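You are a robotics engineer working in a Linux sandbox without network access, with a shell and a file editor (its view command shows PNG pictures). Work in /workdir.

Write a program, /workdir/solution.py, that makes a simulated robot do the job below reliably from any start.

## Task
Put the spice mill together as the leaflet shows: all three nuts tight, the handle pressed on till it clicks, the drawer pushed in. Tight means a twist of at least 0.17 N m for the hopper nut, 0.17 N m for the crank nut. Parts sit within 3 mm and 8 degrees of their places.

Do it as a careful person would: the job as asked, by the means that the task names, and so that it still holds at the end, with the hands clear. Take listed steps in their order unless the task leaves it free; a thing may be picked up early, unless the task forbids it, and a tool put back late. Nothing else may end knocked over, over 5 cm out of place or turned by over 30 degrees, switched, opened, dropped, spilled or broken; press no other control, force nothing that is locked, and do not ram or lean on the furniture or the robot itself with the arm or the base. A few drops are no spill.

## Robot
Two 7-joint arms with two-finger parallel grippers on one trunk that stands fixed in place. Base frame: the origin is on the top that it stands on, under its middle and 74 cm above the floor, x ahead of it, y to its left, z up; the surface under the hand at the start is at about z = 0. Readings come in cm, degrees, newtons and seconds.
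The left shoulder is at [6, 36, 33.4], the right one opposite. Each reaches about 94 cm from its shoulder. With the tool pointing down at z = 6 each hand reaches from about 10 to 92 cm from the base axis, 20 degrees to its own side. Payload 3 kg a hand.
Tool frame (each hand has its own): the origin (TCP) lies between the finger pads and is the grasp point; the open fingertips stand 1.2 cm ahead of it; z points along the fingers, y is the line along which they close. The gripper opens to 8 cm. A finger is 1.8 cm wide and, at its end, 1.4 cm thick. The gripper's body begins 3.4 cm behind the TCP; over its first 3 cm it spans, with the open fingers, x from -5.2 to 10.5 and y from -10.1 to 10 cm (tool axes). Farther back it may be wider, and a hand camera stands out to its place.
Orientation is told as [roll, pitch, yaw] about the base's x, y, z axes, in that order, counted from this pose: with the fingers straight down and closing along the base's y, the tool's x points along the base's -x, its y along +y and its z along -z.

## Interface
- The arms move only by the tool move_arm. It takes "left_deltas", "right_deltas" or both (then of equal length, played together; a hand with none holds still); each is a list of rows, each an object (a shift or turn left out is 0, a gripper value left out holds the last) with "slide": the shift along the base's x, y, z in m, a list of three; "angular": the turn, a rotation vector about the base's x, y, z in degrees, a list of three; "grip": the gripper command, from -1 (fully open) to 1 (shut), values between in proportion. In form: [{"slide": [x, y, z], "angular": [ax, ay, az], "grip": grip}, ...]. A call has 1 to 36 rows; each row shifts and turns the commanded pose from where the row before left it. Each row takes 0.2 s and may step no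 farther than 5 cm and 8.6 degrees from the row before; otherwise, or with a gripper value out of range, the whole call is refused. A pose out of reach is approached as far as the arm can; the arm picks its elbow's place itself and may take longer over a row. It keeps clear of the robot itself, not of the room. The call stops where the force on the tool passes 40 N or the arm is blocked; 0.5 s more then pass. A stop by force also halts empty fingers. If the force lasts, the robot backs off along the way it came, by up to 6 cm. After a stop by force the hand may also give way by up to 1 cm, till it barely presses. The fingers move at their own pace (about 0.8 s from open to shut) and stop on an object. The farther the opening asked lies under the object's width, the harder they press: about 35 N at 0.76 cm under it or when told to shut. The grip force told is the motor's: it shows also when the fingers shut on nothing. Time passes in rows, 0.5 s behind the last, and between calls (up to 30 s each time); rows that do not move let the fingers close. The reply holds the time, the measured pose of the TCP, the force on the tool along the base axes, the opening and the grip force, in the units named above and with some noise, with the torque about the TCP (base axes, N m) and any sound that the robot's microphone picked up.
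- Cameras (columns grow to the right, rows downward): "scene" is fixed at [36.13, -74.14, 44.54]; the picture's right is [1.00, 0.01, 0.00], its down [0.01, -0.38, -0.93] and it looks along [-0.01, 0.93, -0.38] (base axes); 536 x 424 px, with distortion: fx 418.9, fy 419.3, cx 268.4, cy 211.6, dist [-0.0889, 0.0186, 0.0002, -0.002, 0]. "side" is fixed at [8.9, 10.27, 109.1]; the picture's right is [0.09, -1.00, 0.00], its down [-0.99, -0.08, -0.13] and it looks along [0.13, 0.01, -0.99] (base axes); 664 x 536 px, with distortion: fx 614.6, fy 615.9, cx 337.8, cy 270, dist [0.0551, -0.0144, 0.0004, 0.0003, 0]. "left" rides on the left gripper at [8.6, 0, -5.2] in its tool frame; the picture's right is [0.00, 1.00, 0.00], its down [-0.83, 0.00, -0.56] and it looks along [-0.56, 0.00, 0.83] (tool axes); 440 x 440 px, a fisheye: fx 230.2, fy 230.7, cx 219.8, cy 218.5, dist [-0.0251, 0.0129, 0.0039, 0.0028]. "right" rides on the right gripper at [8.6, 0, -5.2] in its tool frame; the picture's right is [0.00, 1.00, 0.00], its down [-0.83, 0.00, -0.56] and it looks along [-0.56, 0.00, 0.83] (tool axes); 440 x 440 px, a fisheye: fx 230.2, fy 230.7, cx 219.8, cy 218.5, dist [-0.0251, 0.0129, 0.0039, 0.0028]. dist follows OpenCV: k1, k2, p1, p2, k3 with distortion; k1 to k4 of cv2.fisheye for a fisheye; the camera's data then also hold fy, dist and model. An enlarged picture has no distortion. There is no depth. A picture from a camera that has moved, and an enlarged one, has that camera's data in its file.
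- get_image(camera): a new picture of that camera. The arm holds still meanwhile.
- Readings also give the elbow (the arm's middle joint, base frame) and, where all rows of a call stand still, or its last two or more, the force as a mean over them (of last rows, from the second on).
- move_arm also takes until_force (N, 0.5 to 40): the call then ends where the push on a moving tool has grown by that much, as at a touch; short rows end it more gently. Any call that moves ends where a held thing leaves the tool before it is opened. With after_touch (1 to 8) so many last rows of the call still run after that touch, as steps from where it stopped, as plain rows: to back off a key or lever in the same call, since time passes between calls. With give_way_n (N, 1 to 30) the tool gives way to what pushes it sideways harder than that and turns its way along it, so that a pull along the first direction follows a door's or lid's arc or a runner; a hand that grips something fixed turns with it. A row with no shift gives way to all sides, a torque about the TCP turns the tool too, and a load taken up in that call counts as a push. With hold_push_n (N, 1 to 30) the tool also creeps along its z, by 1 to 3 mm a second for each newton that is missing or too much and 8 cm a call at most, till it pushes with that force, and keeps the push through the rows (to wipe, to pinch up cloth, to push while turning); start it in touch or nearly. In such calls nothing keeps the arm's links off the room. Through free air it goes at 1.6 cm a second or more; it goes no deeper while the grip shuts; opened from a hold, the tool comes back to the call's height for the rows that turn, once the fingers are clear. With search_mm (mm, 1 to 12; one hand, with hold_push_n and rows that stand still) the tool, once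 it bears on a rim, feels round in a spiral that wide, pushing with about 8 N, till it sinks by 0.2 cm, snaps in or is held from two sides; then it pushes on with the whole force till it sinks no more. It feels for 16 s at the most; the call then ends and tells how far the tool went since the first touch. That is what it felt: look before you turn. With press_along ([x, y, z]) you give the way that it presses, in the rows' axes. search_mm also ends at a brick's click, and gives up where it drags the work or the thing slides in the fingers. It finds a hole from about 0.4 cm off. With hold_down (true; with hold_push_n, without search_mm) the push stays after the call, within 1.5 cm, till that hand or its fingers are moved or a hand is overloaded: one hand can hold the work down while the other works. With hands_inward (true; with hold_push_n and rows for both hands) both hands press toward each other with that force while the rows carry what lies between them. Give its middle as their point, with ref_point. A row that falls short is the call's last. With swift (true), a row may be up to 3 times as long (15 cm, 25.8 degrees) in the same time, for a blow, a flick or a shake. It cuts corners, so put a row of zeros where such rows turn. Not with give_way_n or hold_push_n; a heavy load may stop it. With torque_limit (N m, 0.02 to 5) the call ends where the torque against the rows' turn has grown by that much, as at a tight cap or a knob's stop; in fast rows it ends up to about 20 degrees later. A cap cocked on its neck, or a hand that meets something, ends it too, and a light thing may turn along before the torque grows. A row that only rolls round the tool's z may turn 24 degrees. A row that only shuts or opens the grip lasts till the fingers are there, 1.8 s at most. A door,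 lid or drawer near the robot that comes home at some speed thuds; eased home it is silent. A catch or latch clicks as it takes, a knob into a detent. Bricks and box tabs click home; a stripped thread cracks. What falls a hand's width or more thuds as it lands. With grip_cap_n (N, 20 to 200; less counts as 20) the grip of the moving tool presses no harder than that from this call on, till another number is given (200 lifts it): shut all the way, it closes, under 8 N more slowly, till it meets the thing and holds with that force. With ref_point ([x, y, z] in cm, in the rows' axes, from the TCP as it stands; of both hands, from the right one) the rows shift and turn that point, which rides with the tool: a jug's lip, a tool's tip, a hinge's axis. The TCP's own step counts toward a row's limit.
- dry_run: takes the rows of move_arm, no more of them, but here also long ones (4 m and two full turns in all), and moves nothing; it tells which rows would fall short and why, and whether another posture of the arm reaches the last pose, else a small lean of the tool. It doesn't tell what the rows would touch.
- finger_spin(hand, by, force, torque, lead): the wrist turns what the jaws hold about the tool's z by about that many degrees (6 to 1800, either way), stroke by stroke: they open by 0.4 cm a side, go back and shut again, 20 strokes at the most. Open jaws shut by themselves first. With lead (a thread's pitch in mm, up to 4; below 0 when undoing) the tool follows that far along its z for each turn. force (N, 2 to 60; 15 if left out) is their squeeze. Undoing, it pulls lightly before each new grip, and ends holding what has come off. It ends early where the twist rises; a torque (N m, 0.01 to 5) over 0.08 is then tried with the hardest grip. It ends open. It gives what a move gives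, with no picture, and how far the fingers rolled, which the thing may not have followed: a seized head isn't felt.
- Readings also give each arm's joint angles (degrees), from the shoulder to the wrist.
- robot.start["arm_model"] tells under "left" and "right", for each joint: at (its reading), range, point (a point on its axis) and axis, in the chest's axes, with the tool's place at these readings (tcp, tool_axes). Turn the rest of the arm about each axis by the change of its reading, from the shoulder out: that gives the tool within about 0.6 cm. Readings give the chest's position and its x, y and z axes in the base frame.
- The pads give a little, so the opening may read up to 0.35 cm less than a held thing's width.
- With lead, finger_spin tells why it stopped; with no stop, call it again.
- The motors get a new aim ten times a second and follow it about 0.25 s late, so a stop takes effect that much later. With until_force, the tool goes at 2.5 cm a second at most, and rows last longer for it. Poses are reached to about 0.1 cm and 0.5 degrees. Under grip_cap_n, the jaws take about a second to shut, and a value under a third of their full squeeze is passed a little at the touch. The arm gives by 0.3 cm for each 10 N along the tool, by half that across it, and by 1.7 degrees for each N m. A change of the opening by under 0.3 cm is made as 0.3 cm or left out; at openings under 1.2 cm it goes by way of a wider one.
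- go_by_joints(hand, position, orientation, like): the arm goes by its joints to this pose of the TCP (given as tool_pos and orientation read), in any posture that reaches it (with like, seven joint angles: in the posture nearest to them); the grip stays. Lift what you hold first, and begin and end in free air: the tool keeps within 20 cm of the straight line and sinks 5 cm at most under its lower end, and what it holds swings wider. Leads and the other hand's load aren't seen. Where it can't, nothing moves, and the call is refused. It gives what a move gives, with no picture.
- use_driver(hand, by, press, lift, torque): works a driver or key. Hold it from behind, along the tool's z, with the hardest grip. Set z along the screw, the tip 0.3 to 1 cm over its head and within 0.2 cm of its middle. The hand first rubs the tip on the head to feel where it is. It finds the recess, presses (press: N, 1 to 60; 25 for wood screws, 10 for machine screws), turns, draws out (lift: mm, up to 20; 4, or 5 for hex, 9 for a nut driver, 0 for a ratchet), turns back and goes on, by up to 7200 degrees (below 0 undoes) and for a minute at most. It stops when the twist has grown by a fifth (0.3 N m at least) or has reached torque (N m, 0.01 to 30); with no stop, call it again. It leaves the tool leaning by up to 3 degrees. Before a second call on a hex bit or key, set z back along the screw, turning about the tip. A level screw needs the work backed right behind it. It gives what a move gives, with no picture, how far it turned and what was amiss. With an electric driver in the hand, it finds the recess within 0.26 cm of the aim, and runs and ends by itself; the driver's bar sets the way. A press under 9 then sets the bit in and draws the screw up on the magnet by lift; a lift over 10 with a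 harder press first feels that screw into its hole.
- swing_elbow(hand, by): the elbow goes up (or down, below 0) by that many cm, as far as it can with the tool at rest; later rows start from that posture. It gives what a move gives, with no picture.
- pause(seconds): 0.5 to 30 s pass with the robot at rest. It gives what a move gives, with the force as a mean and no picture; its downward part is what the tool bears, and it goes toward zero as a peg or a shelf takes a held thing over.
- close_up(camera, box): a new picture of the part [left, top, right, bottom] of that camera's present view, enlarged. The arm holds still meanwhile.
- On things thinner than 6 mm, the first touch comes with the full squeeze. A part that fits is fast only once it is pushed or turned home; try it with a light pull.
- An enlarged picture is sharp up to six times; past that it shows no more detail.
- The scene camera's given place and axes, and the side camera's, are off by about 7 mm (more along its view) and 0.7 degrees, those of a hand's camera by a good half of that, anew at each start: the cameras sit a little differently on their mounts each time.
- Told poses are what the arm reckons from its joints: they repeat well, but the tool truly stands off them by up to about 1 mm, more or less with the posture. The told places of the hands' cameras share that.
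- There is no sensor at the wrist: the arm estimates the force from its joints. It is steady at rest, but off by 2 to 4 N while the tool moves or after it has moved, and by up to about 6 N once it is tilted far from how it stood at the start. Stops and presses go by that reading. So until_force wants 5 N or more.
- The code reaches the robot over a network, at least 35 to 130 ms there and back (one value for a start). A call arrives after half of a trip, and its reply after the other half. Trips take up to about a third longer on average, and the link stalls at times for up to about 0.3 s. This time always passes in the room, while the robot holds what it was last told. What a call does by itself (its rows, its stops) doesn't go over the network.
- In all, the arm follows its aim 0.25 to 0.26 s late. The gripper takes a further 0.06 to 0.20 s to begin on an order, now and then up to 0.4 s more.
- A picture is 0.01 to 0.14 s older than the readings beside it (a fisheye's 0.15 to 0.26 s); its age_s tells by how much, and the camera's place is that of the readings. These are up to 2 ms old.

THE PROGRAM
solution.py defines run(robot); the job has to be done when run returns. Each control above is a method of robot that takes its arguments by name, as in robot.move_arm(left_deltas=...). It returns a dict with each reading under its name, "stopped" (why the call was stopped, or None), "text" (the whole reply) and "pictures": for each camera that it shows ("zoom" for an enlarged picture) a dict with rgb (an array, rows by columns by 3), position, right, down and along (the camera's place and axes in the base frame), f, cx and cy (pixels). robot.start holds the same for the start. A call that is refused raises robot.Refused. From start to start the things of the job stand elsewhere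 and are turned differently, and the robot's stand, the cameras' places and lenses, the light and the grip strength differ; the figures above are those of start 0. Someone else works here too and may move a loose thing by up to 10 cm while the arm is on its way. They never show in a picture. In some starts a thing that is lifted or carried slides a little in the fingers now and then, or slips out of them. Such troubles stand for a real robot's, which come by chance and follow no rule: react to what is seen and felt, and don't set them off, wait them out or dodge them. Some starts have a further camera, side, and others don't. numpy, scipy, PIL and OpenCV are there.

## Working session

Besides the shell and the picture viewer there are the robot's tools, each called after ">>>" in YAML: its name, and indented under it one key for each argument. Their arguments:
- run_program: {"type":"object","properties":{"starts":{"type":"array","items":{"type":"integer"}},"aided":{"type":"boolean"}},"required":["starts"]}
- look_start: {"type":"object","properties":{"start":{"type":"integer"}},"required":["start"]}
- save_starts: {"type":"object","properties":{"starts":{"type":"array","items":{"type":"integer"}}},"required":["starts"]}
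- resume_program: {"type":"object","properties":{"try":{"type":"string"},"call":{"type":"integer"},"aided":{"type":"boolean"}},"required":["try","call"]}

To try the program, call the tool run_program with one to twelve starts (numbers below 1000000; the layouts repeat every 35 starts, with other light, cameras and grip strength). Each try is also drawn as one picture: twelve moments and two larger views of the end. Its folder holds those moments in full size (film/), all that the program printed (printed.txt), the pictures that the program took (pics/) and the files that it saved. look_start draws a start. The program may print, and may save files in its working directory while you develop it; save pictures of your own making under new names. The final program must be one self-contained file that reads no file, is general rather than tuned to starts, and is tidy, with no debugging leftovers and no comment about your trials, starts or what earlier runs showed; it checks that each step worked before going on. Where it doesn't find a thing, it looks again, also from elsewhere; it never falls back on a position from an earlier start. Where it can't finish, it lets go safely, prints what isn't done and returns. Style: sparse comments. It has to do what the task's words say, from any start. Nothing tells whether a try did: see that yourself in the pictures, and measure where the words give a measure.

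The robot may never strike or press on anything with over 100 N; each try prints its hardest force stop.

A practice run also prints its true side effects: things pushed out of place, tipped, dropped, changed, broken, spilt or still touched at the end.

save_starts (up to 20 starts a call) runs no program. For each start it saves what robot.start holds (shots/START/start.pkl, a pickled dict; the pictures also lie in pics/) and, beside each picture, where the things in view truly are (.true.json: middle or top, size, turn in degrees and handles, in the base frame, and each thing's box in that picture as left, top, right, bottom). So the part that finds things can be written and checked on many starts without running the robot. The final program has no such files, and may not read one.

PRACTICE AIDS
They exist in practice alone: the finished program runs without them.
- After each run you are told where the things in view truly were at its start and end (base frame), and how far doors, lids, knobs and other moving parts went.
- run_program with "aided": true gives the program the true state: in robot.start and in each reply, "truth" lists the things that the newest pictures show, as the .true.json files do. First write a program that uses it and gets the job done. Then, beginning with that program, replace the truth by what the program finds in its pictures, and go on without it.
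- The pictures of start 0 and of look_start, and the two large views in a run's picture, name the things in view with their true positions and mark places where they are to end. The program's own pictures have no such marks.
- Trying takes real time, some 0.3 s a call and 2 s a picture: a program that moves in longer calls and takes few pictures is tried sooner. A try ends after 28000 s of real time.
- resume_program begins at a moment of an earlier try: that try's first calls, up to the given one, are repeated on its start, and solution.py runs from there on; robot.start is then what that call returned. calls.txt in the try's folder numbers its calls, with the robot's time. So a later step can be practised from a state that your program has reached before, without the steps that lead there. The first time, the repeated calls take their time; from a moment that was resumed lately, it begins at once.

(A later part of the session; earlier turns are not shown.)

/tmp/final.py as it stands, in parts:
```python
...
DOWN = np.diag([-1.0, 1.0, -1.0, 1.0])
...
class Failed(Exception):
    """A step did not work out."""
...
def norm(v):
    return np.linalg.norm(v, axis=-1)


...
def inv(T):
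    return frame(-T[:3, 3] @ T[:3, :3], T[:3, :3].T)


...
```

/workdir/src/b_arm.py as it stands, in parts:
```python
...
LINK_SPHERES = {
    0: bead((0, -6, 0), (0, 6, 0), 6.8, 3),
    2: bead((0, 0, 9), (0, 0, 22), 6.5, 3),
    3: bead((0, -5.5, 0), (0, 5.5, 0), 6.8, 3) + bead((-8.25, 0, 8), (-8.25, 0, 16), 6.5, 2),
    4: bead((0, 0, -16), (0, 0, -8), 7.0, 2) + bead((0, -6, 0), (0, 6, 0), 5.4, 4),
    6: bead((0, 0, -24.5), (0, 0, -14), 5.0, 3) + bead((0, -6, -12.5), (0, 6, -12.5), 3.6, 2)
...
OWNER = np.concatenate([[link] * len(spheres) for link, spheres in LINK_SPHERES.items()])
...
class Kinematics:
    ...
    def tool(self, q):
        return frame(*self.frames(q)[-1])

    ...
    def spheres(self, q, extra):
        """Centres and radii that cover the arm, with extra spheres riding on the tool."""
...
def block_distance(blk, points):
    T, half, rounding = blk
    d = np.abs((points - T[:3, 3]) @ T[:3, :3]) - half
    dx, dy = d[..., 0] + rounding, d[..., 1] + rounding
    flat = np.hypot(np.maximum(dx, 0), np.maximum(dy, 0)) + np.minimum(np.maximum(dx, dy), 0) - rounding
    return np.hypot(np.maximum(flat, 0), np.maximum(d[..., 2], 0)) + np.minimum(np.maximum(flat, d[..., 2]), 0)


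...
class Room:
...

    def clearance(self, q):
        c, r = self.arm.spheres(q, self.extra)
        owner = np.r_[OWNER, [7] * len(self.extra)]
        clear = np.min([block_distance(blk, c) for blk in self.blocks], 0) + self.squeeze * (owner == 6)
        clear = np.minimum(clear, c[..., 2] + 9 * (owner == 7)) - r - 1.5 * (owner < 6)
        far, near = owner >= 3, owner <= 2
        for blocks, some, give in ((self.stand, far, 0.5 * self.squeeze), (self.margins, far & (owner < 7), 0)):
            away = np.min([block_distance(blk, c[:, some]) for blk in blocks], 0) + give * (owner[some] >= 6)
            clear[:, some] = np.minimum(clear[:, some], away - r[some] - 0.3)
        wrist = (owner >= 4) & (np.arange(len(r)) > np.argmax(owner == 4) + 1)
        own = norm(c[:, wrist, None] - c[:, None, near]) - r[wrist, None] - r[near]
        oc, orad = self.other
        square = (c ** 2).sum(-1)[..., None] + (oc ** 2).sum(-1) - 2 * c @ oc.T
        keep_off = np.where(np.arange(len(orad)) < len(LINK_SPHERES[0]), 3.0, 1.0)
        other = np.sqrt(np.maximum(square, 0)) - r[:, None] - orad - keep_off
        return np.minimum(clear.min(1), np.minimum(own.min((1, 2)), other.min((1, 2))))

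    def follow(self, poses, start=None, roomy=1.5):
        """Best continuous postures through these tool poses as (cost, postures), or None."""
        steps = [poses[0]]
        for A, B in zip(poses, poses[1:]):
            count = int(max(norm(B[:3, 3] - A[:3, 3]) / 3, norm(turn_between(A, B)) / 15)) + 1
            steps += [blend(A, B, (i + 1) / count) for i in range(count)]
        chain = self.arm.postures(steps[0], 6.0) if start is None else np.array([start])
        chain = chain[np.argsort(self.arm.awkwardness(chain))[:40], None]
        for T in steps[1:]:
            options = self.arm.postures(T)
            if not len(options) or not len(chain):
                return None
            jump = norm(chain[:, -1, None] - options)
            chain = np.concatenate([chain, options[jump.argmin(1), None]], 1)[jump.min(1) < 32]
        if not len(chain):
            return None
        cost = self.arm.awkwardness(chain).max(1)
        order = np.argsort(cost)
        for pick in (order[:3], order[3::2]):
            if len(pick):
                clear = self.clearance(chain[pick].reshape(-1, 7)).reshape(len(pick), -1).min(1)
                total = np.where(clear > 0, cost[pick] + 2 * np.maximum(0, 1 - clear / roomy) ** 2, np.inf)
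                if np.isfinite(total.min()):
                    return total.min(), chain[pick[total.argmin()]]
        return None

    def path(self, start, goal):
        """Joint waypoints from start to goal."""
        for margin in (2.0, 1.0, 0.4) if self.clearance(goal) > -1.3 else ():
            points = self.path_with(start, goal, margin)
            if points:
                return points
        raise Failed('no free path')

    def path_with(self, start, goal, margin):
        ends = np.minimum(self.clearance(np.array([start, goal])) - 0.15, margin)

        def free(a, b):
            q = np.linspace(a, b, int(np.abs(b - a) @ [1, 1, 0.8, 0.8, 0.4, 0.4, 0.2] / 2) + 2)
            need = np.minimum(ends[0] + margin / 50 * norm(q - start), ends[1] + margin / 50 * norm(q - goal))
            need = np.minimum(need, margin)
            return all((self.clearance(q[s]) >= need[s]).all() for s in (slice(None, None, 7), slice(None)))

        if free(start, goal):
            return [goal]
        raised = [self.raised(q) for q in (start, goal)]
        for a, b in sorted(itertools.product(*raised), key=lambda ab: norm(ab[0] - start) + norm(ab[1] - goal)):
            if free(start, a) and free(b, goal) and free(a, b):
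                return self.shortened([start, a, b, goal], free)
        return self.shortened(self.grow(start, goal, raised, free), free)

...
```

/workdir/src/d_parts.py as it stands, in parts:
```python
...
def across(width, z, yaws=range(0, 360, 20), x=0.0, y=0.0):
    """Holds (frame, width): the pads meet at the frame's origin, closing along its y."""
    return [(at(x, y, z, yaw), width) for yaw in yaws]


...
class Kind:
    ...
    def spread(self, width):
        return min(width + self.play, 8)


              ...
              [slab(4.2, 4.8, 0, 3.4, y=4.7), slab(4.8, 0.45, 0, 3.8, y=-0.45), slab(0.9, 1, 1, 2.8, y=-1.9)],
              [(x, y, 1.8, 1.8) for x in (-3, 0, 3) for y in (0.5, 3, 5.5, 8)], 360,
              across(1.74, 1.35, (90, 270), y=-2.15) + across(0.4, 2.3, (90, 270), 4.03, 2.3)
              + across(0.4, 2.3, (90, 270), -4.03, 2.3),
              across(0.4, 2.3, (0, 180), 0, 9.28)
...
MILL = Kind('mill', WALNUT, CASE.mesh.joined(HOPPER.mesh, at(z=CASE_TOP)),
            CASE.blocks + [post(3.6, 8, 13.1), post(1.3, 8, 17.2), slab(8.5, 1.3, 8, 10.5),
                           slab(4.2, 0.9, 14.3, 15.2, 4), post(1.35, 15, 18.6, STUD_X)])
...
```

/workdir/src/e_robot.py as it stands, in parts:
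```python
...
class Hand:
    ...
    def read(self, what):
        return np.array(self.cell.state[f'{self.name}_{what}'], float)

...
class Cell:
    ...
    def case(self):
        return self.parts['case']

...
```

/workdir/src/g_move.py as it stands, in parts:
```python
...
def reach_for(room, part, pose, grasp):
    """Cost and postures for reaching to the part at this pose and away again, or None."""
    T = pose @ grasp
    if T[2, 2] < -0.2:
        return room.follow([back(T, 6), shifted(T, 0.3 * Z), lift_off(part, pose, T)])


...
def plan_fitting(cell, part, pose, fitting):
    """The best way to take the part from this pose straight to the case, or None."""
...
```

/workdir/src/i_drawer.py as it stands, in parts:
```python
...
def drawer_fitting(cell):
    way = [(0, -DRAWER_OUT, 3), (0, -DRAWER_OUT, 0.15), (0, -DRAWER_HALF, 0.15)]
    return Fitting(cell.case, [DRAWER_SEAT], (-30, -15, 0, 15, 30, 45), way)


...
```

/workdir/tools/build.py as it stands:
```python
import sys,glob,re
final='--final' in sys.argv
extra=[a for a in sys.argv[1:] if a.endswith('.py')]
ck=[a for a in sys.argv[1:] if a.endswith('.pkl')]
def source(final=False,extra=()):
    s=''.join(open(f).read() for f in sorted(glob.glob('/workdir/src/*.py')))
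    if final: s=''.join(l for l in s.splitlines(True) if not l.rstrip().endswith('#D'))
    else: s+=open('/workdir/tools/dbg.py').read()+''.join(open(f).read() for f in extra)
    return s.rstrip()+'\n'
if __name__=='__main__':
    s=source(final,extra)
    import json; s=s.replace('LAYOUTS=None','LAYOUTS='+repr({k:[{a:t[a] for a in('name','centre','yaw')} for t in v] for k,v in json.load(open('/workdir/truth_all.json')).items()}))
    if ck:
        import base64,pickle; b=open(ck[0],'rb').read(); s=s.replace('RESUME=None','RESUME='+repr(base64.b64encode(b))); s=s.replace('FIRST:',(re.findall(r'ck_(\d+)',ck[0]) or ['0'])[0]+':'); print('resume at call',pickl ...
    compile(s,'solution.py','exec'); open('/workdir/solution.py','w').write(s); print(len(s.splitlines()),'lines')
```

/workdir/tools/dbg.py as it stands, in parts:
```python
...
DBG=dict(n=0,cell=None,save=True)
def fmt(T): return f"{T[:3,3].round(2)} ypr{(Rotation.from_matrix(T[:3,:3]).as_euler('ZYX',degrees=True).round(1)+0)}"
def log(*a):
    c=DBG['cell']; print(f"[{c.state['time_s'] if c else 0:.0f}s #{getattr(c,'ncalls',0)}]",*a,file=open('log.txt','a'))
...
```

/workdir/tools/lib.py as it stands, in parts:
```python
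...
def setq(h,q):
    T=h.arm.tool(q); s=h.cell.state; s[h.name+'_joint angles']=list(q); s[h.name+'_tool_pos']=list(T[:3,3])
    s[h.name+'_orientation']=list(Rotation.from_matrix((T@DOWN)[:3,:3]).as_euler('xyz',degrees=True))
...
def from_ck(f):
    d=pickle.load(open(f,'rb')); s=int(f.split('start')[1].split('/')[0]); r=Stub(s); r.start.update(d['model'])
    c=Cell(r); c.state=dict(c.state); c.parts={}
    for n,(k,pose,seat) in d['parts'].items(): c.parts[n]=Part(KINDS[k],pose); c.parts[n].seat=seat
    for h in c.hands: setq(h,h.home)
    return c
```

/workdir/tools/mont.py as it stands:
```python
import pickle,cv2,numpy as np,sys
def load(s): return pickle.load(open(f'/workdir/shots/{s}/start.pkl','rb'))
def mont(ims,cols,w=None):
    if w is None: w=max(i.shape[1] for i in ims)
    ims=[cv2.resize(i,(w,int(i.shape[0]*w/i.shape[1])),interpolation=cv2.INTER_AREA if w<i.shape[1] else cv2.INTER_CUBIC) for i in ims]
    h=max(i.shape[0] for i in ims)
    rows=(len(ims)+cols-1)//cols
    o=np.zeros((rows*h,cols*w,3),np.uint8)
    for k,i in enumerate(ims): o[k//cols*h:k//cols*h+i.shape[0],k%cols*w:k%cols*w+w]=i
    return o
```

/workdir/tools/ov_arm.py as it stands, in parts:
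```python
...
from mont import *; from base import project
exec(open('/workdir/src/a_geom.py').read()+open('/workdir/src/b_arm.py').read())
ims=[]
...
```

```bash
cd /workdir; for s in 267 270 271; do echo == $s; grep -v "head pan" runs/077_start$s/log.txt | grep -B5 -A3 -E "passed its limit" | cut -c1-230 | head -70; done
```

```text
== 267
[389s #300] twists [ 0.26  0.12  0.1   0.11  0.16 -0.09  0.11  0.28  0.19 -0.09  0.05 -0.08] 0.09 [2.39, 2.39, 2.43, 2.43, 2.43, 2.39, 2.39, 2.39, 2.43, 2.43, 2.43, 2.39]
[392s #302] stroke -27 pos[34.99, -6.63, 10.55] o[0.0, 0.2, 85.1] F[-3.1, -1.0, 0.7] M[0.01, -0.07, 0.23] w2.43 g26.0
[404s #315] twists [-0.04 -0.2  -0.19 -0.15 -0.09 -0.13 -0.08 -0.2  -0.12 -0.09 -0.03 -0.07] -0.12 [3.42, 3.42, 3.42, 3.42, 3.42, 3.42, 3.42, 3.42, 3.42, 3.42, 3.42, 3.42]
[415s #328] twists [ 0.07  0.29  0.27  0.17  0.15  0.09 -0.16  0.07  0.08  0.25  0.12 -0.17] 0.1 [2.39, 2.39, 2.39, 2.43, 2.43, 2.39, 2.39, 2.39, 2.39, 2.43, 2.43, 2.43]
[419s #332] sight case 0.7 [35.76  0.51  0.01] ypr[-96.1   0.    0. ] moved [ 0.09 -0.01  0.  ] ypr[-0.6  0.   0. ]
[436s #346] move_arm says ['stopped in row 4 (right hand): the force on the tool passed its limit at 40 N (the readings are from after the stop); the commanded pose is now the measured one']
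[439s #350] sight case 0.69 [35.76  0.45  0.01] ypr[-96.8   0.    0. ] moved [0.07 0.01 0.  ] ypr[-0.6  0.   0. ]
[450s #360] move_arm says ['stopped in row 4 (right hand): the force on the tool passed its limit at 40 N (the readings are from after the stop); the commanded pose is now the measured one']
[453s #364] sight case 0.69 [35.73  0.37  0.01] ypr[-97.   0.   0.] moved [ 0.08 -0.02 -0.  ] ypr[-0.3  0.   0. ]
[461s #368] move_arm says ['stopped in row 11 (right hand): the force on the tool passed its limit at 40 N (the readings are from after the stop); the commanded pose is now the measured one']
[464s #372] sight case 0.66 [35.71  0.31 -0.01] ypr[-97.1   0.    0. ] moved [ 0.06 -0.02 -0.02] ypr[-0.1  0.   0. ]
[471s #377] move_arm says ['stopped in row 4 (right hand): the force on the tool passed its limit at 40 N (the readings are from after the stop); the commanded pose is now the measured one']
[474s #381] sight case 0.67 [35.67  0.31  0.02] ypr[-97.4   0.    0. ] moved [ 0.01 -0.04  0.03] ypr[-0.3  0.   0. ]
[506s #404] sight case 0.73 [35.6   0.17  0.01] ypr[-98.5   0.    0. ] moved [ 0.15 -0.05 -0.02] ypr[-1.1  0.   0. ]
[506s #405] offset hopper nut 0.77 [ 0.02  0.06 -0.02] ypr[ 0.2 -0.7  0.4]
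== 270
[939s #659] tip crank nut right [ 38.15 -32.09   0.56] ypr[150.  10.   0.]
[939s #659] shift crank nut right 0.27 [ 38.09 -31.74   1.69] ypr[ 59.9 -30.    0. ] [ 38.15 -32.09   0.56] ypr[150.  10.   0.]
[949s #664] sight crank nut 0.8 [ 38.79 -30.62   1.23] ypr[-120.2   90.     0. ] moved [-0.    0.04 -0.15] ypr[0.  0.  0.1]
[958s #671] gripped pos[38.25, -31.68, 1.7] o[-0.1, -30.3, 60.1] F[-1.8, 1.0, -2.0] M[-0.09, -0.26, -0.25] w2.37 g36.3
[960s #674] inspect crank nut 0.79 change [ 0.   -0.05 -0.04] ypr[0. 0. 0.] 
[963s #675] go_by_joints says ['stopped (right hand): the force on the tool passed its limit at 40 N (the readings are from after the stop); the commanded pose is now the measured one']
[963s #675] FAILED the right arm was stopped: stopped (right hand): the force on the tool passed its limit at 40 N (the readings are from after the stop); the commanded pose is now the measured one
[971s #682] inspect crank nut 0.68 change [ 0.41 -0.05 -0.65] ypr[-0.6 -8.2 -0.1] 
[977s #685] move_arm says ['stopped in row 5 (right hand): the force on the tool passed its limit at 40 N (the readings are from after the stop); the commanded pose is now the measured one']
[977s #685] put pos[37.69, -33.67, 1.49] o[-0.1, -22.3, 119.8] F[-0.2, 0.3, -1.4] M[0.03, 0.07, -0.09] w2.37 g35.6
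[988s #693] found case 0.74 0.73 True [1.   0.43 0.99]  [27. 10.]
[994s #698] found crank nut 0.65 0.74 True [1.   0.78 1.  ]  [ 37. -33.]
== 271
[1420s #1050] STEP drawer pushed in
[1420s #1050] fit plan drawer right 1.53 1.74 [ 0.   -2.15  1.7 ] ypr[90.  0.  0.]
[1427s #1055] sight drawer 0.57 [41.87 -6.35 -0.  ] ypr[91.5  0.   0. ] moved [-0.23  0.18  0.  ] ypr[0.1 0.  0. ]
[1434s #1059] gripped pos[44.0, -6.31, 1.67] o[0.2, 0.1, -178.7] F[-0.8, -0.5, 0.6] M[0.13, -0.22, 0.08] w1.69 g27.9
[1436s #1062] inspect drawer 0.63 change [-0.03 -0.03 -0.08] ypr[0. 0. 0.] 
[1448s #1065] go_by_joints says ['stopped (right hand): the force on the tool passed its limit at 52 N (the readings are from after the stop); the commanded pose is now the measured one']
[1448s #1065] FAILED the right arm was stopped: stopped (right hand): the force on the tool passed its limit at 52 N (the readings are from after the stop); the commanded pose is now the measured one
[1460s #1073] found case 0.7 0.74 True [1.   0.42 0.94]  [36. 18.]
[1468s #1079] inspect drawer 0.44 change [-0.43 -0.04 -0.61] ypr[-0.1 -0.1  0. ] 
[1474s #1082] move_arm says ["stopped in row 5 (right hand): the force on the tool changed by as much as was asked; the commanded pose now lies on the row's line, as far along as the tool got"]
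```

```bash
cd /workdir; ls runs/077_start271 | grep -v "^d[0-9]" | head -30; sed -n 1055,1068p runs/077_start271/calls.txt; sed -n 668,686p runs/077_start270/calls.txt; grep -n -A14 "def dbg_call" tools/dbg.py; grep -v "head pan" runs/077_start270/log.txt | sed -n '/STEP crank nut tight/,/stop /p' | cut -c1-200
```

```text
calls.txt
ck_1.pkl
ck_10.pkl
ck_11.pkl
ck_12.pkl
ck_13.pkl
ck_14.pkl
ck_2.pkl
ck_3.pkl
ck_4.pkl
ck_5.pkl
ck_6.pkl
ck_7.pkl
ck_8.pkl
ck_9.pkl
ck_cal.pkl
film
film.png
log.txt
pics
printed.txt
solution.py
1055 1427.1 s close_up
1056 1430.9 s move_arm
1057 1431.7 s move_arm
1058 1432.5 s move_arm
1059 1433.6 s move_arm
1060 1435.0 s move_arm
1061 1436.0 s pause
1062 1436.1 s close_up
1063 1444.6 s go_by_joints
1064 1446.8 s go_by_joints
1065 1448.5 s go_by_joints
1066 1449.5 s move_arm
1067 1450.2 s move_arm
1068 1453.8 s go_by_joints
668 955.3 s move_arm
669 956.1 s move_arm
670 956.9 s move_arm
671 958.0 s move_arm
672 959.4 s move_arm
673 960.5 s pause
674 960.5 s close_up
675 962.6 s go_by_joints
676 963.6 s move_arm
677 964.4 s move_arm
678 967.6 s go_by_joints
679 970.2 s go_by_joints
680 971.3 s pause
681 971.4 s close_up
682 971.5 s close_up
683 974.4 s move_arm
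684 975.2 s move_arm
685 976.7 s move_arm
686 977.7 s move_arm
36:def dbg_call(cell,control,arguments,reply):
37-    DBG['cell']=cell; cell.ncalls=getattr(cell,'ncalls',0)+1
38-    if 'left_tool_pos' in reply:
39-        t=[l for l in reply['text'].splitlines() if not l.startswith(('left_','right_','chest','time_s','stops so far')) and 'joints allow' not in l]
40-        if t: log(control,'says',t)
41-    true_things(cell)
42-    if 'truth' in reply: DBG['truth']=reply['truth']['things'] if isinstance(reply['truth'],dict) else reply['truth']; moved(cell,DBG['truth'])
43-def watch(c):
44-    if 'truth' in DBG and DBG.get('watch',True): c.call('get_image',camera='scene')
45-def moved(c,things):
46-    for t in things:
47-        k=TRUE.get(t['name'],(0,))[0]; ps=[p for p in c.parts.values() if p.kind is k and p.pose is not None]
48-        if not ps or any(h.held in ps for h in c.hands) or (t['centre'][2]>5.5 and k not in(SPINDLE,LEAFLET)) or any(p.seat is not None for p in ps if k is not NUT): continue
49-        d=min(norm((p.middle if k is not LEAFLET else apply(p.pose,(0,9.6,13.3)))[:2]-t['centre'][:2]) for p in ps); key=(t['name'],round(d/3))
50-        if d>1.6 and key not in DBG.setdefault('seen',set()):
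[888s #625] STEP crank nut tight
[888s #625] tip crank nut left [ 38.49 -31.15   1.68] ypr[-120.  -80.  180.]
[888s #625] shift crank nut left 0.65 [ 48.42 -20.91   1.69] ypr[ -0.4 -30.    0. ] [ 38.49 -31.15   1.68] ypr[-120.  -80.  180.]
[902s #630] sight crank nut 0.55 [ 48.71 -21.12   2.  ] ypr[ 179.6    0.  -180. ] moved [-0.12 -0.21 -0.  ] ypr[0. 0. 0.]
[909s #634] gripped pos[48.54, -21.12, 1.67] o[0.5, -29.9, -0.5] F[-0.7, 1.1, 0.0] M[-0.03, 0.24, -0.36] w2.38 g35.9
[912s #637] inspect crank nut 0.74 change [ 0.07  0.04 -0.12] ypr[0. 0. 0.] 
[918s #642] inspect crank nut 0.73 change [ 0.12 -0.02  0.03] ypr[0. 0. 0.] 
[922s #645] put pos[38.31, -31.41, 1.59] o[0.7, 49.9, 60.3] F[1.2, 0.9, -0.4] M[0.05, 0.04, -0.19] w2.38 g35.7
[925s #647] FAILED the crank nut had to be tipped over
[932s #654] found case 0.74 0.73 True [1.   0.43 0.99]  [27. 10.]
[939s #659] found crank nut 0.67 0.67 True [1.   0.83 1.  ]  [ 39. -31.]
[939s #659] tip crank nut right [ 38.15 -32.09   0.56] ypr[150.  10.   0.]
[939s #659] shift crank nut right 0.27 [ 38.09 -31.74   1.69] ypr[ 59.9 -30.    0. ] [ 38.15 -32.09   0.56] ypr[150.  10.   0.]
[949s #664] sight crank nut 0.8 [ 38.79 -30.62   1.23] ypr[-120.2   90.     0. ] moved [-0.    0.04 -0.15] ypr[0.  0.  0.1]
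[958s #671] gripped pos[38.25, -31.68, 1.7] o[-0.1, -30.3, 60.1] F[-1.8, 1.0, -2.0] M[-0.09, -0.26, -0.25] w2.37 g36.3
[960s #674] inspect crank nut 0.79 change [ 0.   -0.05 -0.04] ypr[0. 0. 0.] 
[963s #675] go_by_joints says ['stopped (right hand): the force on the tool passed its limit at 40 N (the readings are from after the stop); the commanded pose is now the measured one']
[963s #675] FAILED the right arm was stopped: stopped (right hand): the force on the tool passed its limit at 40 N (the readings are from after the stop); the commanded pose is now the measured one
[971s #682] inspect crank nut 0.68 change [ 0.41 -0.05 -0.65] ypr[-0.6 -8.2 -0.1] 
[977s #685] move_arm says ['stopped in row 5 (right hand): the force on the tool passed its limit at 40 N (the readings are from after the stop); the commanded pose is now the measured one']
[977s #685] put pos[37.69, -33.67, 1.49] o[-0.1, -22.3, 119.8] F[-0.2, 0.3, -1.4] M[0.03, 0.07, -0.09] w2.37 g35.6
[988s #693] found case 0.74 0.73 True [1.   0.43 0.99]  [27. 10.]
[994s #698] found crank nut 0.65 0.74 True [1.   0.78 1.  ]  [ 37. -33.]
[994s #698] tip crank nut right [ 38.13 -34.22   0.52] ypr[120.  15.   0.]
[994s #698] shift crank nut right 0.56 [ 37.73 -33.66   1.66] ypr[-59.5  50.    0. ] [ 38.13 -34.22   0.52] ypr[120.  15.   0.]
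[1002s #702] sight crank nut 0.64 [ 37.16 -32.68   1.23] ypr[-60.2  90.    0. ] moved [ 0.   -0.    0.14] ypr[0.  0.  0.7]
[1009s #706] gripped pos[37.78, -33.82, 1.7] o[-0.2, 49.7, -60.7] F[-0.6, 0.2, -1.8] M[0.2, 0.06, -0.17] w2.37 g36.1
[1012s #709] inspect crank nut 0.68 change [ 0.03 -0.01 -0.  ] ypr[0. 0. 0.] 
[1012s #709] REFUSED right it found no way there; nothing moved [-18.6  21.6   2.7 142.1  36.4  61.5  13.8] [ -29.6    8.9   23.6  156.7   30.5   34.  -154. ] [-14.8 -37.9  -1.5 123.3  -1.2  94.6 -16.
[1021s #715] inspect crank nut 0.73 change [ 0.01 -0.09 -0.  ] ypr[0. 0. 0.] 
[1026s #718] move_arm says ["stopped in row 5 (right hand): the force on the tool changed by as much as was asked; the commanded pose now lies on the row's line, as far along as the tool got"]
[1026s #718] put pos[38.05, -34.43, 1.76] o[0.2, -25.4, 119.7] F[-0.6, 0.4, 0.0] M[-0.02, -0.11, -0.1] w2.37 g36.0
[1029s #720] FAILED the crank nut had to be tipped over
[1038s #727] found case 0.74 0.73 True [1.   0.43 0.99]  [27. 10.]
[1046s #732] found crank nut 0.71 0.73 True [1.   0.82 1.  ]  [ 38. -34.]
[1046s #732] fit plan crank nut left 1.31 2.4 [-0.   0.   1.4] ypr[-140.    0.    0.]
[1059s #739] sight crank nut 0.75 [ 37.8  -34.32  -0.  ] ypr[0.3 0.  0. ] moved [-0.09 -0.31  0.  ] ypr[0. 0. 0.]
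[1068s #746] gripped pos[37.83, -34.3, 1.39] o[0.0, -0.1, -139.7] F[0.0, 0.7, 0.4] M[0.03, 0.23, -0.44] w2.41 g35.7
[1071s #749] inspect crank nut 0.85 change [-0.01  0.09 -0.03] ypr[0. 0. 0.] 
[1076s #751] showing 0.302
[1077s #753] sight case 0.73 [27.45 10.14  0.01] ypr[101.4   0.    0. ] moved [-0.01 -0.02  0.01] ypr[-0.1  0.   0. ]
[1077s #754] inspect crank nut 0.85 change [-0.04  0.   -0.  ] ypr[0. 0. 0.] 
[1080s #757] showing 0.274
[1081s #759] sight case 0.7 [27.43 10.18  0.  ] ypr[101.6   0.    0. ] moved [ 0.05  0.01 -0.01] ypr[0.1 0.  0. ]
[1081s #760] inspect crank nut 0.84 change [ 0.05 -0.01 -0.  ] ypr[0. 0. 0.] 
[1083s #762] aligned pos[27.37, 10.22, 18.43] o[-0.3, -0.2, -98.4] F[-1.1, -0.9, -1.5] M[0.15, -0.03, -0.12] w2.41 g35.9
[1086s #764] move_arm says ["stopped in row 6 (left hand): the force on the tool changed by as much as was asked; the commanded pose now lies on the row's line, as far along as the tool got"]
[1086s #764] lowered [ 0.03 -0.01  0.46] pos[27.38, 10.22, 17.57] o[-0.2, -0.2, -98.4] F[-0.8, -1.3, -0.3] M[0.55, 0.09, -0.22] w2.41 g36.0
[1088s #765] felt {} [ 0.03 -0.08 -0.06] pos[27.38, 10.15, 17.05] o[0.0, -0.3, -98.4] F[-1.3, -0.8, 7.8] M[-0.04, 0.08, -0.04] w2.41 g36.5
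[1092s #769] offset crank nut 0.75 [-0.12 -0.13  0.58] ypr[ 0.8 -1.1  0.9]
[1094s #772] crank 0.59 [-0.17  0.02 -0.01] ypr[178.3  11.1  -0.9]
[1094s #772] stop right [34.19 12.   14.1 ] ypr[-165.  -60.    0.] [  31.   57.   24.   64.   15.  111. -142.] 45 [27.43 10.18 16.85] ypr[0. 0. 0.]
```

```bash
cd /workdir/tools; cat > /tmp/t.py <<'E'
from lib import *
import time, lib
c=from_ck('../runs/077_start271/ck_12.pkl')
c.case.mesh=MILL.mesh
part=c.parts['drawer']; f=drawer_fitting(c)
m=plan_fitting(c,part,part.pose,f); h=m.hand
room=h.room(part.kind.spread(m.width),(part,),alone=True)
q=reach_for(room,part,part.pose,m.grasp)[1][-1]
setq(h,q); h.held=part; h.grasp=inv(m.grasp); h.span=m.width; c.state[h.name+'_width']=m.width
room=h.room(); t=time.time()
pts=room.path(q,m.q_to); print(time.time()-t)
last=q
for p in pts:
    print('leg',last.round(),p.round())
    for qq in np.linspace(last,p,9):
        cc,r=room.arm.spheres(qq,room.extra); n=len(room.extra)
        print('  ',fmt(room.arm.tool(qq)@DOWN),'low',(cc[0,-n:,2]-r[-n:]).min().round(1),'clear',room.clearance(qq).round(1))
    last=p
E
OMP_NUM_THREADS=1 PYTHONPATH=.:$PYTHONPATH python3 /tmp/t.py
```

```text
2.9001872539520264
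leg [  36.   20.    2.  140.   -2.   21. -142.] [ 31.  14.   9. 134. -18.  11.  -8.]
   [44.19 -6.07  6.7 ] ypr[-178.7    0.     0. ] low 5.0 clear [3.5]
   [45.05 -4.92  7.84] ypr[166.7   1.9  -1.8] low 5.7 clear [4.2]
   [45.86 -3.76  9.05] ypr[152.    2.8  -4.5] low 6.6 clear [3.4]
   [46.61 -2.61 10.3 ] ypr[137.4   2.2  -7.7] low 7.8 clear [1.2]
   [47.31 -1.46 11.62] ypr[123.    0.1 -10.6] low 9.3 clear [1.8]
   [47.95 -0.32 12.98] ypr[108.8  -3.4 -12.9] low 10.8 clear [2.7]
   [48.52  0.81 14.39] ypr[ 94.8  -8.  -13.9] low 12.3 clear [5.]
   [49.03  1.92 15.85] ypr[ 80.8 -13.3 -13.2] low 14.1 clear [5.1]
   [49.47  3.02 17.34] ypr[ 66.5 -18.6 -10.6] low 15.7 clear [3.7]
leg [ 31.  14.   9. 134. -18.  11.  -8.] [ 57.  14.  11. 125. -28.   9. -14.]
   [49.47  3.02 17.34] ypr[ 66.5 -18.6 -10.6] low 15.7 clear [3.7]
   [47.6   6.28 18.31] ypr[ 72.2 -19.5 -12.1] low 16.6 clear [1.5]
   [45.48  9.43 19.31] ypr[ 78.  -20.3 -13.6] low 17.6 clear [1.4]
   [43.11 12.46 20.32] ypr[ 83.8 -21.  -15.3] low 18.5 clear [2.4]
   [40.51 15.35 21.34] ypr[ 89.6 -21.7 -17. ] low 19.5 clear [2.7]
   [37.67 18.08 22.39] ypr[ 95.5 -22.2 -18.8] low 20.5 clear [3.4]
   [34.61 20.63 23.44] ypr[101.3 -22.7 -20.7] low 21.6 clear [5.]
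   [31.35 22.98 24.52] ypr[107.2 -23.  -22.6] low 22.6 clear [6.4]
   [27.9  25.12 25.61] ypr[113.  -23.3 -24.5] low 23.6 clear [3.1]
leg [ 57.  14.  11. 125. -28.   9. -14.] [ 59.  23.  17. 136. -24.  22.  34.]
   [27.9  25.12 25.61] ypr[113.  -23.3 -24.5] low 23.6 clear [3.1]
   [26.48 24.18 22.85] ypr[106.  -22.7 -19.2] low 21.0 clear [2.7]
   [25.01 23.09 20.2 ] ypr[ 99.1 -21.3 -14.4] low 18.4 clear [2.4]
   [23.51 21.85 17.65] ypr[ 92.5 -19.2 -10.2] low 16.0 clear [2.2]
   [21.98 20.47 15.23] ypr[ 86.1 -16.4  -6.8] low 13.7 clear [2.5]
   [20.43 18.96 12.93] ypr[ 80.  -13.2  -4.3] low 11.4 clear [3.1]
   [18.86 17.32 10.77] ypr[74.2 -9.7 -2.5] low 9.3 clear [4.]
   [17.29 15.56  8.74] ypr[68.6 -6.1 -1.7] low 7.2 clear [3.9]
   [15.72 13.68  6.86] ypr[63.1 -2.3 -1.6] low 5.2 clear [1.4]
leg [ 59.  23.  17. 136. -24.  22.  34.] [ 57.  28.  18. 132. -21.  25.  63.]
   [15.72 13.68  6.86] ypr[63.1 -2.3 -1.6] low 5.2 clear [1.4]
   [15.83 13.74  6.52] ypr[59.  -1.9 -1.4] low 4.8 clear [1.5]
   [15.94 13.8   6.17] ypr[54.9 -1.5 -1.2] low 4.5 clear [1.7]
   [16.04 13.85  5.83] ypr[50.8 -1.  -1.1] low 4.1 clear [1.8]
   [16.14 13.9   5.48] ypr[46.7 -0.5 -1. ] low 3.8 clear [2.1]
   [16.24 13.95  5.13] ypr[42.6  0.  -1. ] low 3.4 clear [2.5]
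   [16.33 13.99  4.78] ypr[38.5  0.4 -1.1] low 2.9 clear [2.3]
   [16.43 14.03  4.43] ypr[34.4  0.9 -1.2] low 2.5 clear [1.9]
   [16.52 14.07  4.08] ypr[30.3  1.4 -1.4] low 2.1 clear [1.6]
leg [ 57.  28.  18. 132. -21.  25.  63.] [ 58.  30.  18. 125. -19.  27.  92.]
   [16.52 14.07  4.08] ypr[30.3  1.4 -1.4] low 2.1 clear [1.6]
   [16.69 14.56  4.27] ypr[26.4  1.1 -1.3] low 2.3 clear [1.3]
   [16.87 15.04  4.47] ypr[22.5  0.8 -1.2] low 2.6 clear [1.]
   [17.04 15.53  4.66] ypr[18.6  0.6 -1.1] low 2.8 clear [0.8]
   [17.22 16.    4.87] ypr[14.7  0.4 -0.9] low 3.0 clear [0.6]
   [17.39 16.48  5.07] ypr[10.7  0.3 -0.7] low 3.3 clear [0.5]
   [17.56 16.95  5.28] ypr[ 6.8  0.2 -0.5] low 3.5 clear [0.4]
   [17.72 17.42  5.5 ] ypr[ 2.9  0.1 -0.2] low 3.8 clear [0.4]
   [17.89 17.89  5.71] ypr[-1.  0.  0.] low 4.0 clear [0.4]
```

```bash
cd /workdir; python3 - <<'E'
p='src/b_arm.py'; s=open(p).read()
old=s[s.index("    def clearance(self, q):"):s.index("    def follow(self, poses")]
new='''    def clearances(self, q, aloft=True):
        """Clearance from the things and the table, and that of the links from the robot itself."""
        c, r = self.arm.spheres(q, self.extra)
        owner = np.r_[OWNER, [7] * len(self.extra)]
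        riding, far, near = owner == 7, owner >= 3, owner <= 2
        things = np.min([block_distance(blk, c) for blk in self.blocks], 0) + self.squeeze * (owner == 6)
        things = np.minimum(things, c[..., 2] + 9 * riding * (not aloft)) - r - 1.5 * (owner < 6)
        oc, orad = self.other
        square = (c ** 2).sum(-1)[..., None] + (oc ** 2).sum(-1) - 2 * c @ oc.T
        keep_off = np.where(np.arange(len(orad)) < len(LINK_SPHERES[0]), 3.0, 1.0)
        itself = (np.sqrt(np.maximum(square, 0)) - orad - keep_off).min(2) - r
        for blocks, some, give in ((self.stand, far, 0.5 * self.squeeze), (self.margins, far & ~riding, 0)):
            away = np.min([block_distance(blk, c[:, some]) for blk in blocks], 0) + give * (owner[some] >= 6)
            itself[:, some] = np.minimum(itself[:, some], away - r[some] - 0.3)
        wrist = (owner >= 4) & (np.arange(len(r)) > np.argmax(owner == 4) + 1)
        own = norm(c[:, wrist, None] - c[:, None, near]) - r[wrist, None] - r[near]
        itself[:, wrist] = np.minimum(itself[:, wrist], own.min(2))
        return np.c_[np.minimum(things.min(1), itself[:, riding].min(1)), itself[:, ~riding].min(1)]

    def clearance(self, q):
        """The least clearance, where the fingers may touch the table."""
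        return self.clearances(q, aloft=False).min(1)

'''
s=s.replace(old,new)
old=s[s.index("        for margin in (2.0, 1.0, 0.4) if"):s.index("        if free(start, goal):")]
new='''        for margins in ((2, 2), (2, 0.8), (1, 0.4), (0.4, 0.4)) if self.clearance(goal) > -1.3 else ():
            points = self.path_with(start, goal, np.array(margins))
            if points:
                if margins != (2, 2): log('margins', margins, self.clearances([start, goal]).round(1).tolist())  #D
                return points
        raise Failed('no free path')

    def path_with(self, start, goal, margins):
        ends = np.minimum(self.clearances([start, goal]) - 0.15, margins)

        def free(a, b):
            q = np.linspace(a, b, int(np.abs(b - a) @ [1, 1, 0.8, 0.8, 0.4, 0.4, 0.2] / 2) + 2)
            need = np.min([least + margins / 50 * norm(q - end)[:, None] for least, end in zip(ends, (start, goal))], 0)
            need = np.minimum(need, margins)
            return all((self.clearances(q[s]) >= need[s]).all() for s in (slice(None, None, 7), slice(None)))

'''
s=s.replace(old,new)
open(p,'w').write(s)
p='src/d_parts.py'; s=open(p).read()
a="              [(x, y, 1.8, 1.8) for x in (-3, 0, 3) for y in (0.5, 3, 5.5, 8)], 360,\n"
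assert a in s
s=s.replace(a,"""              [(x, y, 1.8, 1.8) for x in (-3, 0, 3) for y in (0.5, 3, 5.5, 8)]
              + [(side * x, y, z, 0.8) for side in (-1, 1) for x, y in ((4.3, -0.4), (3.7, 8.9)) for z in (0.6, 3)], 360,
""".replace("for z in (0.6, 3)], 360,\n","for z in (0.6, 3)],\n              360,"))
s=s.replace("              360,              across(1.74","              360, across(1.74")
open(p,'w').write(s)
E
grep -n -A10 "^DRAWER = " src/d_parts.py; cd tools; sed -i 's/^room=h.room(); t=time.time()/lib.log=print; room=h.room(); t=time.time()/; s/room.clearance(qq).round(1)/room.clearances(qq).round(1)/' /tmp/t.py; OMP_NUM_THREADS=1 PYTHONPATH=.:$PYTHONPATH python3 /tmp/t.py; cat all.sh; grep -n "log" fake.py | head
```

```text
156:DRAWER = Kind('drawer', BEECH, drawer_mesh(),
157-              [slab(4.2, 4.8, 0, 3.4, y=4.7), slab(4.8, 0.45, 0, 3.8, y=-0.45), slab(0.9, 1, 1, 2.8, y=-1.9)],
158-              [(x, y, 1.8, 1.8) for x in (-3, 0, 3) for y in (0.5, 3, 5.5, 8)]
159-              + [(side * x, y, z, 0.8) for side in (-1, 1) for x, y in ((4.3, -0.4), (3.7, 8.9)) for z in (0.6, 3)],
160-              360, across(1.74, 1.35, (90, 270), y=-2.15) + across(0.4, 2.3, (90, 270), 4.03, 2.3)
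161-              + across(0.4, 2.3, (90, 270), -4.03, 2.3),
162-              across(0.4, 2.3, (0, 180), 0, 9.28)
163-              + [(at(x, y, 1.7, roll=roll), 3.4) for x in (-3.4, 3.4) for y in (1.2, 4.5) for roll in (90, -90)],
164-              [(90, 0, -3.4), (-90, 0, 3.4), (180, 1.7)], sure=0.33)
165-MILL = Kind('mill', WALNUT, CASE.mesh.joined(HOPPER.mesh, at(z=CASE_TOP)),
166-            CASE.blocks + [post(3.6, 8, 13.1), post(1.3, 8, 17.2), slab(8.5, 1.3, 8, 10.5),
margins (2, 0.8) [[3.5, 23.2], [0.4, 1.4]]
3.9563145637512207
leg [  36.   20.    2.  140.   -2.   21. -142.] [ 51.   4.  -8. 112. -37.  -2.  34.]
   [44.19 -6.07  6.7 ] ypr[-178.7    0.     0. ] low 4.8 clear [[ 3.5 23.2]]
   [47.65 -2.55 10.88] ypr[163.9   6.2  -5.7] low 7.4 clear [[ 3.9 25.2]]
   [50.5   0.93 15.67] ypr[146.    7.8 -14.9] low 11.4 clear [[ 4.5 26. ]]
   [52.68  4.3  21.  ] ypr[129.2   3.6 -24.9] low 16.9 clear [[ 5.2 25.5]]
   [54.16  7.45 26.77] ypr[114.8  -5.9 -32.9] low 22.9 clear [[ 8.4 25.2]]
   [54.93 10.31 32.88] ypr[102.9 -19.3 -37.5] low 29.4 clear [[10.9 24.9]]
   [54.99 12.79 39.22] ypr[ 92.  -35.1 -37.5] low 36.6 clear [[12.6 24.7]]
   [54.38 14.83 45.69] ypr[ 78.2 -51.3 -30.3] low 43.9 clear [[13.4 19.8]]
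   [53.14 16.39 52.17] ypr[ 52.  -64.7  -7.2] low 50.8 clear [[13.3 14.6]]
leg [ 51.   4.  -8. 112. -37.  -2.  34.] [ 29.  -6.  54. 157.  71.   1.  59.]
   [53.14 16.39 52.17] ypr[ 52.  -64.7  -7.2] low 50.8 clear [[13.3 14.6]]
   [49.27 17.94 48.73] ypr[ 22.4 -57.7  22.8] low 47.1 clear [[14.9 12.7]]
   [45.16 18.81 44.89] ypr[  7.  -45.5  36.9] low 42.9 clear [[15.6 12.3]]
   [40.86 18.91 40.67] ypr[ -1.6 -32.1  42.3] low 37.7 clear [[17.3 13.6]]
   [36.45 18.12 36.16] ypr[ -8.1 -19.2  43.2] low 32.4 clear [[13.4 12.4]]
   [32.06 16.36 31.45] ypr[-14.7  -7.5  41. ] low 27.3 clear [[8.9 9.4]]
   [27.85 13.57 26.71] ypr[-22.6   2.2  36.5] low 22.4 clear [[4.3 8.2]]
   [23.99  9.74 22.11] ypr[-32.3   9.3  30.2] low 16.7 clear [[2.5 9. ]]
   [20.63  4.92 17.83] ypr[-43.7  13.3  22.8] low 12.1 clear [[8.4 5.5]]
leg [ 29.  -6.  54. 157.  71.   1.  59.] [ 58.  30.  18. 125. -19.  27.  92.]
   [20.63  4.92 17.83] ypr[-43.7  13.3  22.8] low 12.1 clear [[8.4 5.5]]
   [18.92  8.72 17.86] ypr[-37.2  15.6  20.7] low 11.8 clear [[5.5 5.3]]
   [17.45 11.8  17.56] ypr[-31.1  16.8  18.6] low 11.4 clear [[4.9 5.1]]
   [16.32 14.21 16.8 ] ypr[-25.5  16.8  16.4] low 10.8 clear [[4.8 4.9]]
   [15.6  15.98 15.52] ypr[-20.2  15.8  13.9] low 9.8 clear [[4.2 4.3]]
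   [15.35 17.17 13.7 ] ypr[-15.3  13.5  11. ] low 8.6 clear [[3.4 3.7]]
   [15.62 17.84 11.38] ypr[-10.6  10.1   7.8] low 7.1 clear [[2.6 2.7]]
   [16.45 18.05  8.66] ypr[-5.9  5.5  4.1] low 5.4 clear [[1.6 1.8]]
   [17.89 17.89  5.71] ypr[-1.  0.  0.] low 3.8 clear [[0.4 1.4]]
#!/bin/bash
# usage: all.sh flags starts...
f=$1; shift; a=(); b=(); i=0; for s in "$@"; do if (( i++ % 2 )); then b+=($s); else a+=($s); fi; done
cd /workdir/tools; export OMP_NUM_THREADS=1
python3 fake.py $f "${a[@]}" > /tmp/f0.txt 2>&1 & python3 fake.py $f "${b[@]}" > /tmp/f1.txt 2>&1; wait; sort -n /tmp/f0.txt /tmp/f1.txt | tr -d "'" | cut -c1-330
40:    G.update(log=lg,find_again=lambda c:0,take=take,sight=lambda *a:1,inspect=lambda h:1,offset_along=lambda *a:0,check_seat=lambda *a:.6,aim_drawer=lambda h,x,z:c.case.pose@at(x,2-DRAWER_OUT,z)@DRAWER_SEAT@inv(h.grasp),watch=lambda c:0,measure_square=lambda h:0,measure_crank=mc,run_down=rd,brief=lambda *a:'',dbg_call=lambda *a:0)
```

```bash
cd /workdir; sed -n 1,60p tools/fake.py | cut -c1-220 | grep -n -E "lg|def " | head -20
```

```text
6:    def move_arm(s,**k):
17:    def go_by_joints(s,hand,like,**k):
19:def dry(s,verbose=False,steps=None):
23:    def lg(*a):
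32:    def take(p,m):
36:    def mc(h):
38:    def rd(h,*a): DBG['tight']=c.parts['crank nut'].seat is not None; return True
40:    G.update(log=lg,find_again=lambda c:0,take=take,sight=lambda *a:1,inspect=lambda h:1,offset_along=lambda *a:0,check_seat=lambda *a:.6,aim_drawer=lambda h,x,z:c.case.pose@at(x,2-DRAWER_OUT,z)@DRAWER_SEAT@inv(h.grasp),
45:            t=time.time(); lg('STEP',title); step(c,c.parts[name])
```

```bash
cd /workdir; sed -n 19,60p tools/fake.py | cut -c1-260
```

```text
def dry(s,verbose=False,steps=None):
    r=Fake(s); r.hold=0; r.deg=0; r.notes=[]; c=Cell(r); r.c=c; c.state=dict(c.state); c.parts=true_parts(TRUTH[str(s%35)])
    for h in c.hands: setq(h,h.home)
    DBG['save']=False; out=[]
    def lg(*a):
        if verbose and a[0] in('room','fit plan','shift','stop','push','closed','STEP'): print('  ',*a)
        if a[0]=='shift': out.append('shift:'+a[1])
        if a[0]=='squeeze': out.append('squeeze')
        if a[0]=='push': out.append('push:'+a[1])
        if a[0]=='aside': out.append('aside:'+a[1])
        if a[0]=='room': out.append(f'room{a[1:]}'.replace('.0','').replace(' ',''))
        if a[0]=='fit plan' and a[3]>4: out.append(f'{a[1]}~{a[3]}')
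    take0=G.setdefault('take0',G['take'])
    def take(p,m):
        r.hold=m.width
        try: take0(p,m)
        finally: r.hold=0
    def mc(h):
        k=c.parts['crank']; k.seat=at(z=CRANK_FOOT,yaw=0 if DBG.get('tight') else yaw_of(k.seat)); c.place(c.case,c.case.pose); return 0
    def rd(h,*a): DBG['tight']=c.parts['crank nut'].seat is not None; return True
    DBG['tight']=False
    G.update(log=lg,find_again=lambda c:0,take=take,sight=lambda *a:1,inspect=lambda h:1,offset_along=lambda *a:0,check_seat=lambda *a:.6,aim_drawer=lambda h,x,z:c.case.pose@at(x,2-DRAWER_OUT,z)@DRAWER_SEAT@inv(h.grasp),watch=lambda c:0,measure_square=lambda h
    t0=time.time()
    try:
        if 'prepare' in G: G['prepare'](c)
        for title,name,step in STEPS[:steps]:
            t=time.time(); lg('STEP',title); step(c,c.parts[name])
            if time.time()-t>25: out.append(f'slow:{name}:{time.time()-t:.0f}')
        clear_away(c); res='ok'
    except Failed as e:
        res=f'FAIL {title}: {e}'
        if verbose: traceback.print_exc(limit=-4)
    print(s,res,out,set(r.notes) or '',f'{time.time()-t0:.0f}s {r.deg:.0f}deg',flush=True)
    return c
if __name__=='__main__':
    v='-v' in sys.argv
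    for s in [int(a) for a in sys.argv[1:] if a.isdigit()]: dry(s,v,1 if '-1' in sys.argv else None)
```

```bash
cd /workdir; python3 - <<'E'
p='tools/fake.py'; s=open(p).read()
s=s.replace("        if a[0]=='squeeze':","        if a[0]=='STEP': DBG['step']=a[1]\n        if a[0]=='margins': out.insert(0,f'M{a[1]}{DBG[\"step\"][:9]}'.replace(' ',''))\n        if a[0]=='squeeze':")
open(p,'w').write(s)
p='tools/build.py'; s=open(p).read()
s=s.replace("import sys,glob,re","import sys,glob,re,os").replace("glob.glob('/workdir/src/*.py')","glob.glob(os.environ.get('SRC','/workdir/src')+'/*.py')")
open(p,'w').write(s)
E
cd tools; export OMP_NUM_THREADS=1; L="26 3 16 19 22 25 12 5"; (SRC=/workdir/bak/src_077 timeout 560 python3 fake.py -x $L > /tmp/f0.txt 2>&1 &) ; timeout 560 python3 fake.py -x $L > /tmp/f1.txt 2>&1; sleep 5; for f in /tmp/f0.txt /tmp/f1.txt; do tr -d "'" < $f | sed -E 's/"room[^"]*",? ?//g; s/shift:[a-z ]*,? ?//g' | cut -c1-300; echo; done
```

```text
26 ok []  51s 3684deg
3 ok [room([[19,3,75],[27,5,75]],[]), slow:case:25, ]  53s 3917deg
16 ok [room([[21,-10,91],[27,-18,91]],[]), ]  64s 3742deg
19 ok []  21s 3069deg
22 ok []  29s 3284deg
25 ok [room([[39,10,103],[27,10,103]],[]), slow:case:32, ]  52s 3182deg
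12 ok [room([[40,-2,66],[32,-0,66]],[]), ]  54s 3171deg
5 ok []  34s 3883deg

26 ok [M(2,0.8)drawerpu, ]  53s 3674deg
3 ok [room([[19,3,75],[27,5,75]],[]), slow:case:26, ]  54s 3870deg
16 ok [room([[21,-10,91],[27,-18,91]],[]), ]  63s 3742deg
19 ok []  22s 3088deg
22 ok []  30s 3228deg
25 ok [room([[39,10,103],[27,10,103]],[]), slow:case:32, ]  53s 3191deg
12 ok [room([[40,-2,66],[32,-0,66]],[]), ]  54s 3179deg
5 ok []  33s 3883deg
```

```bash
cd /workdir; python3 tools/build.py; rm -rf bak/src_078; cp -r src bak/src_078
```

```text
2751 lines
```

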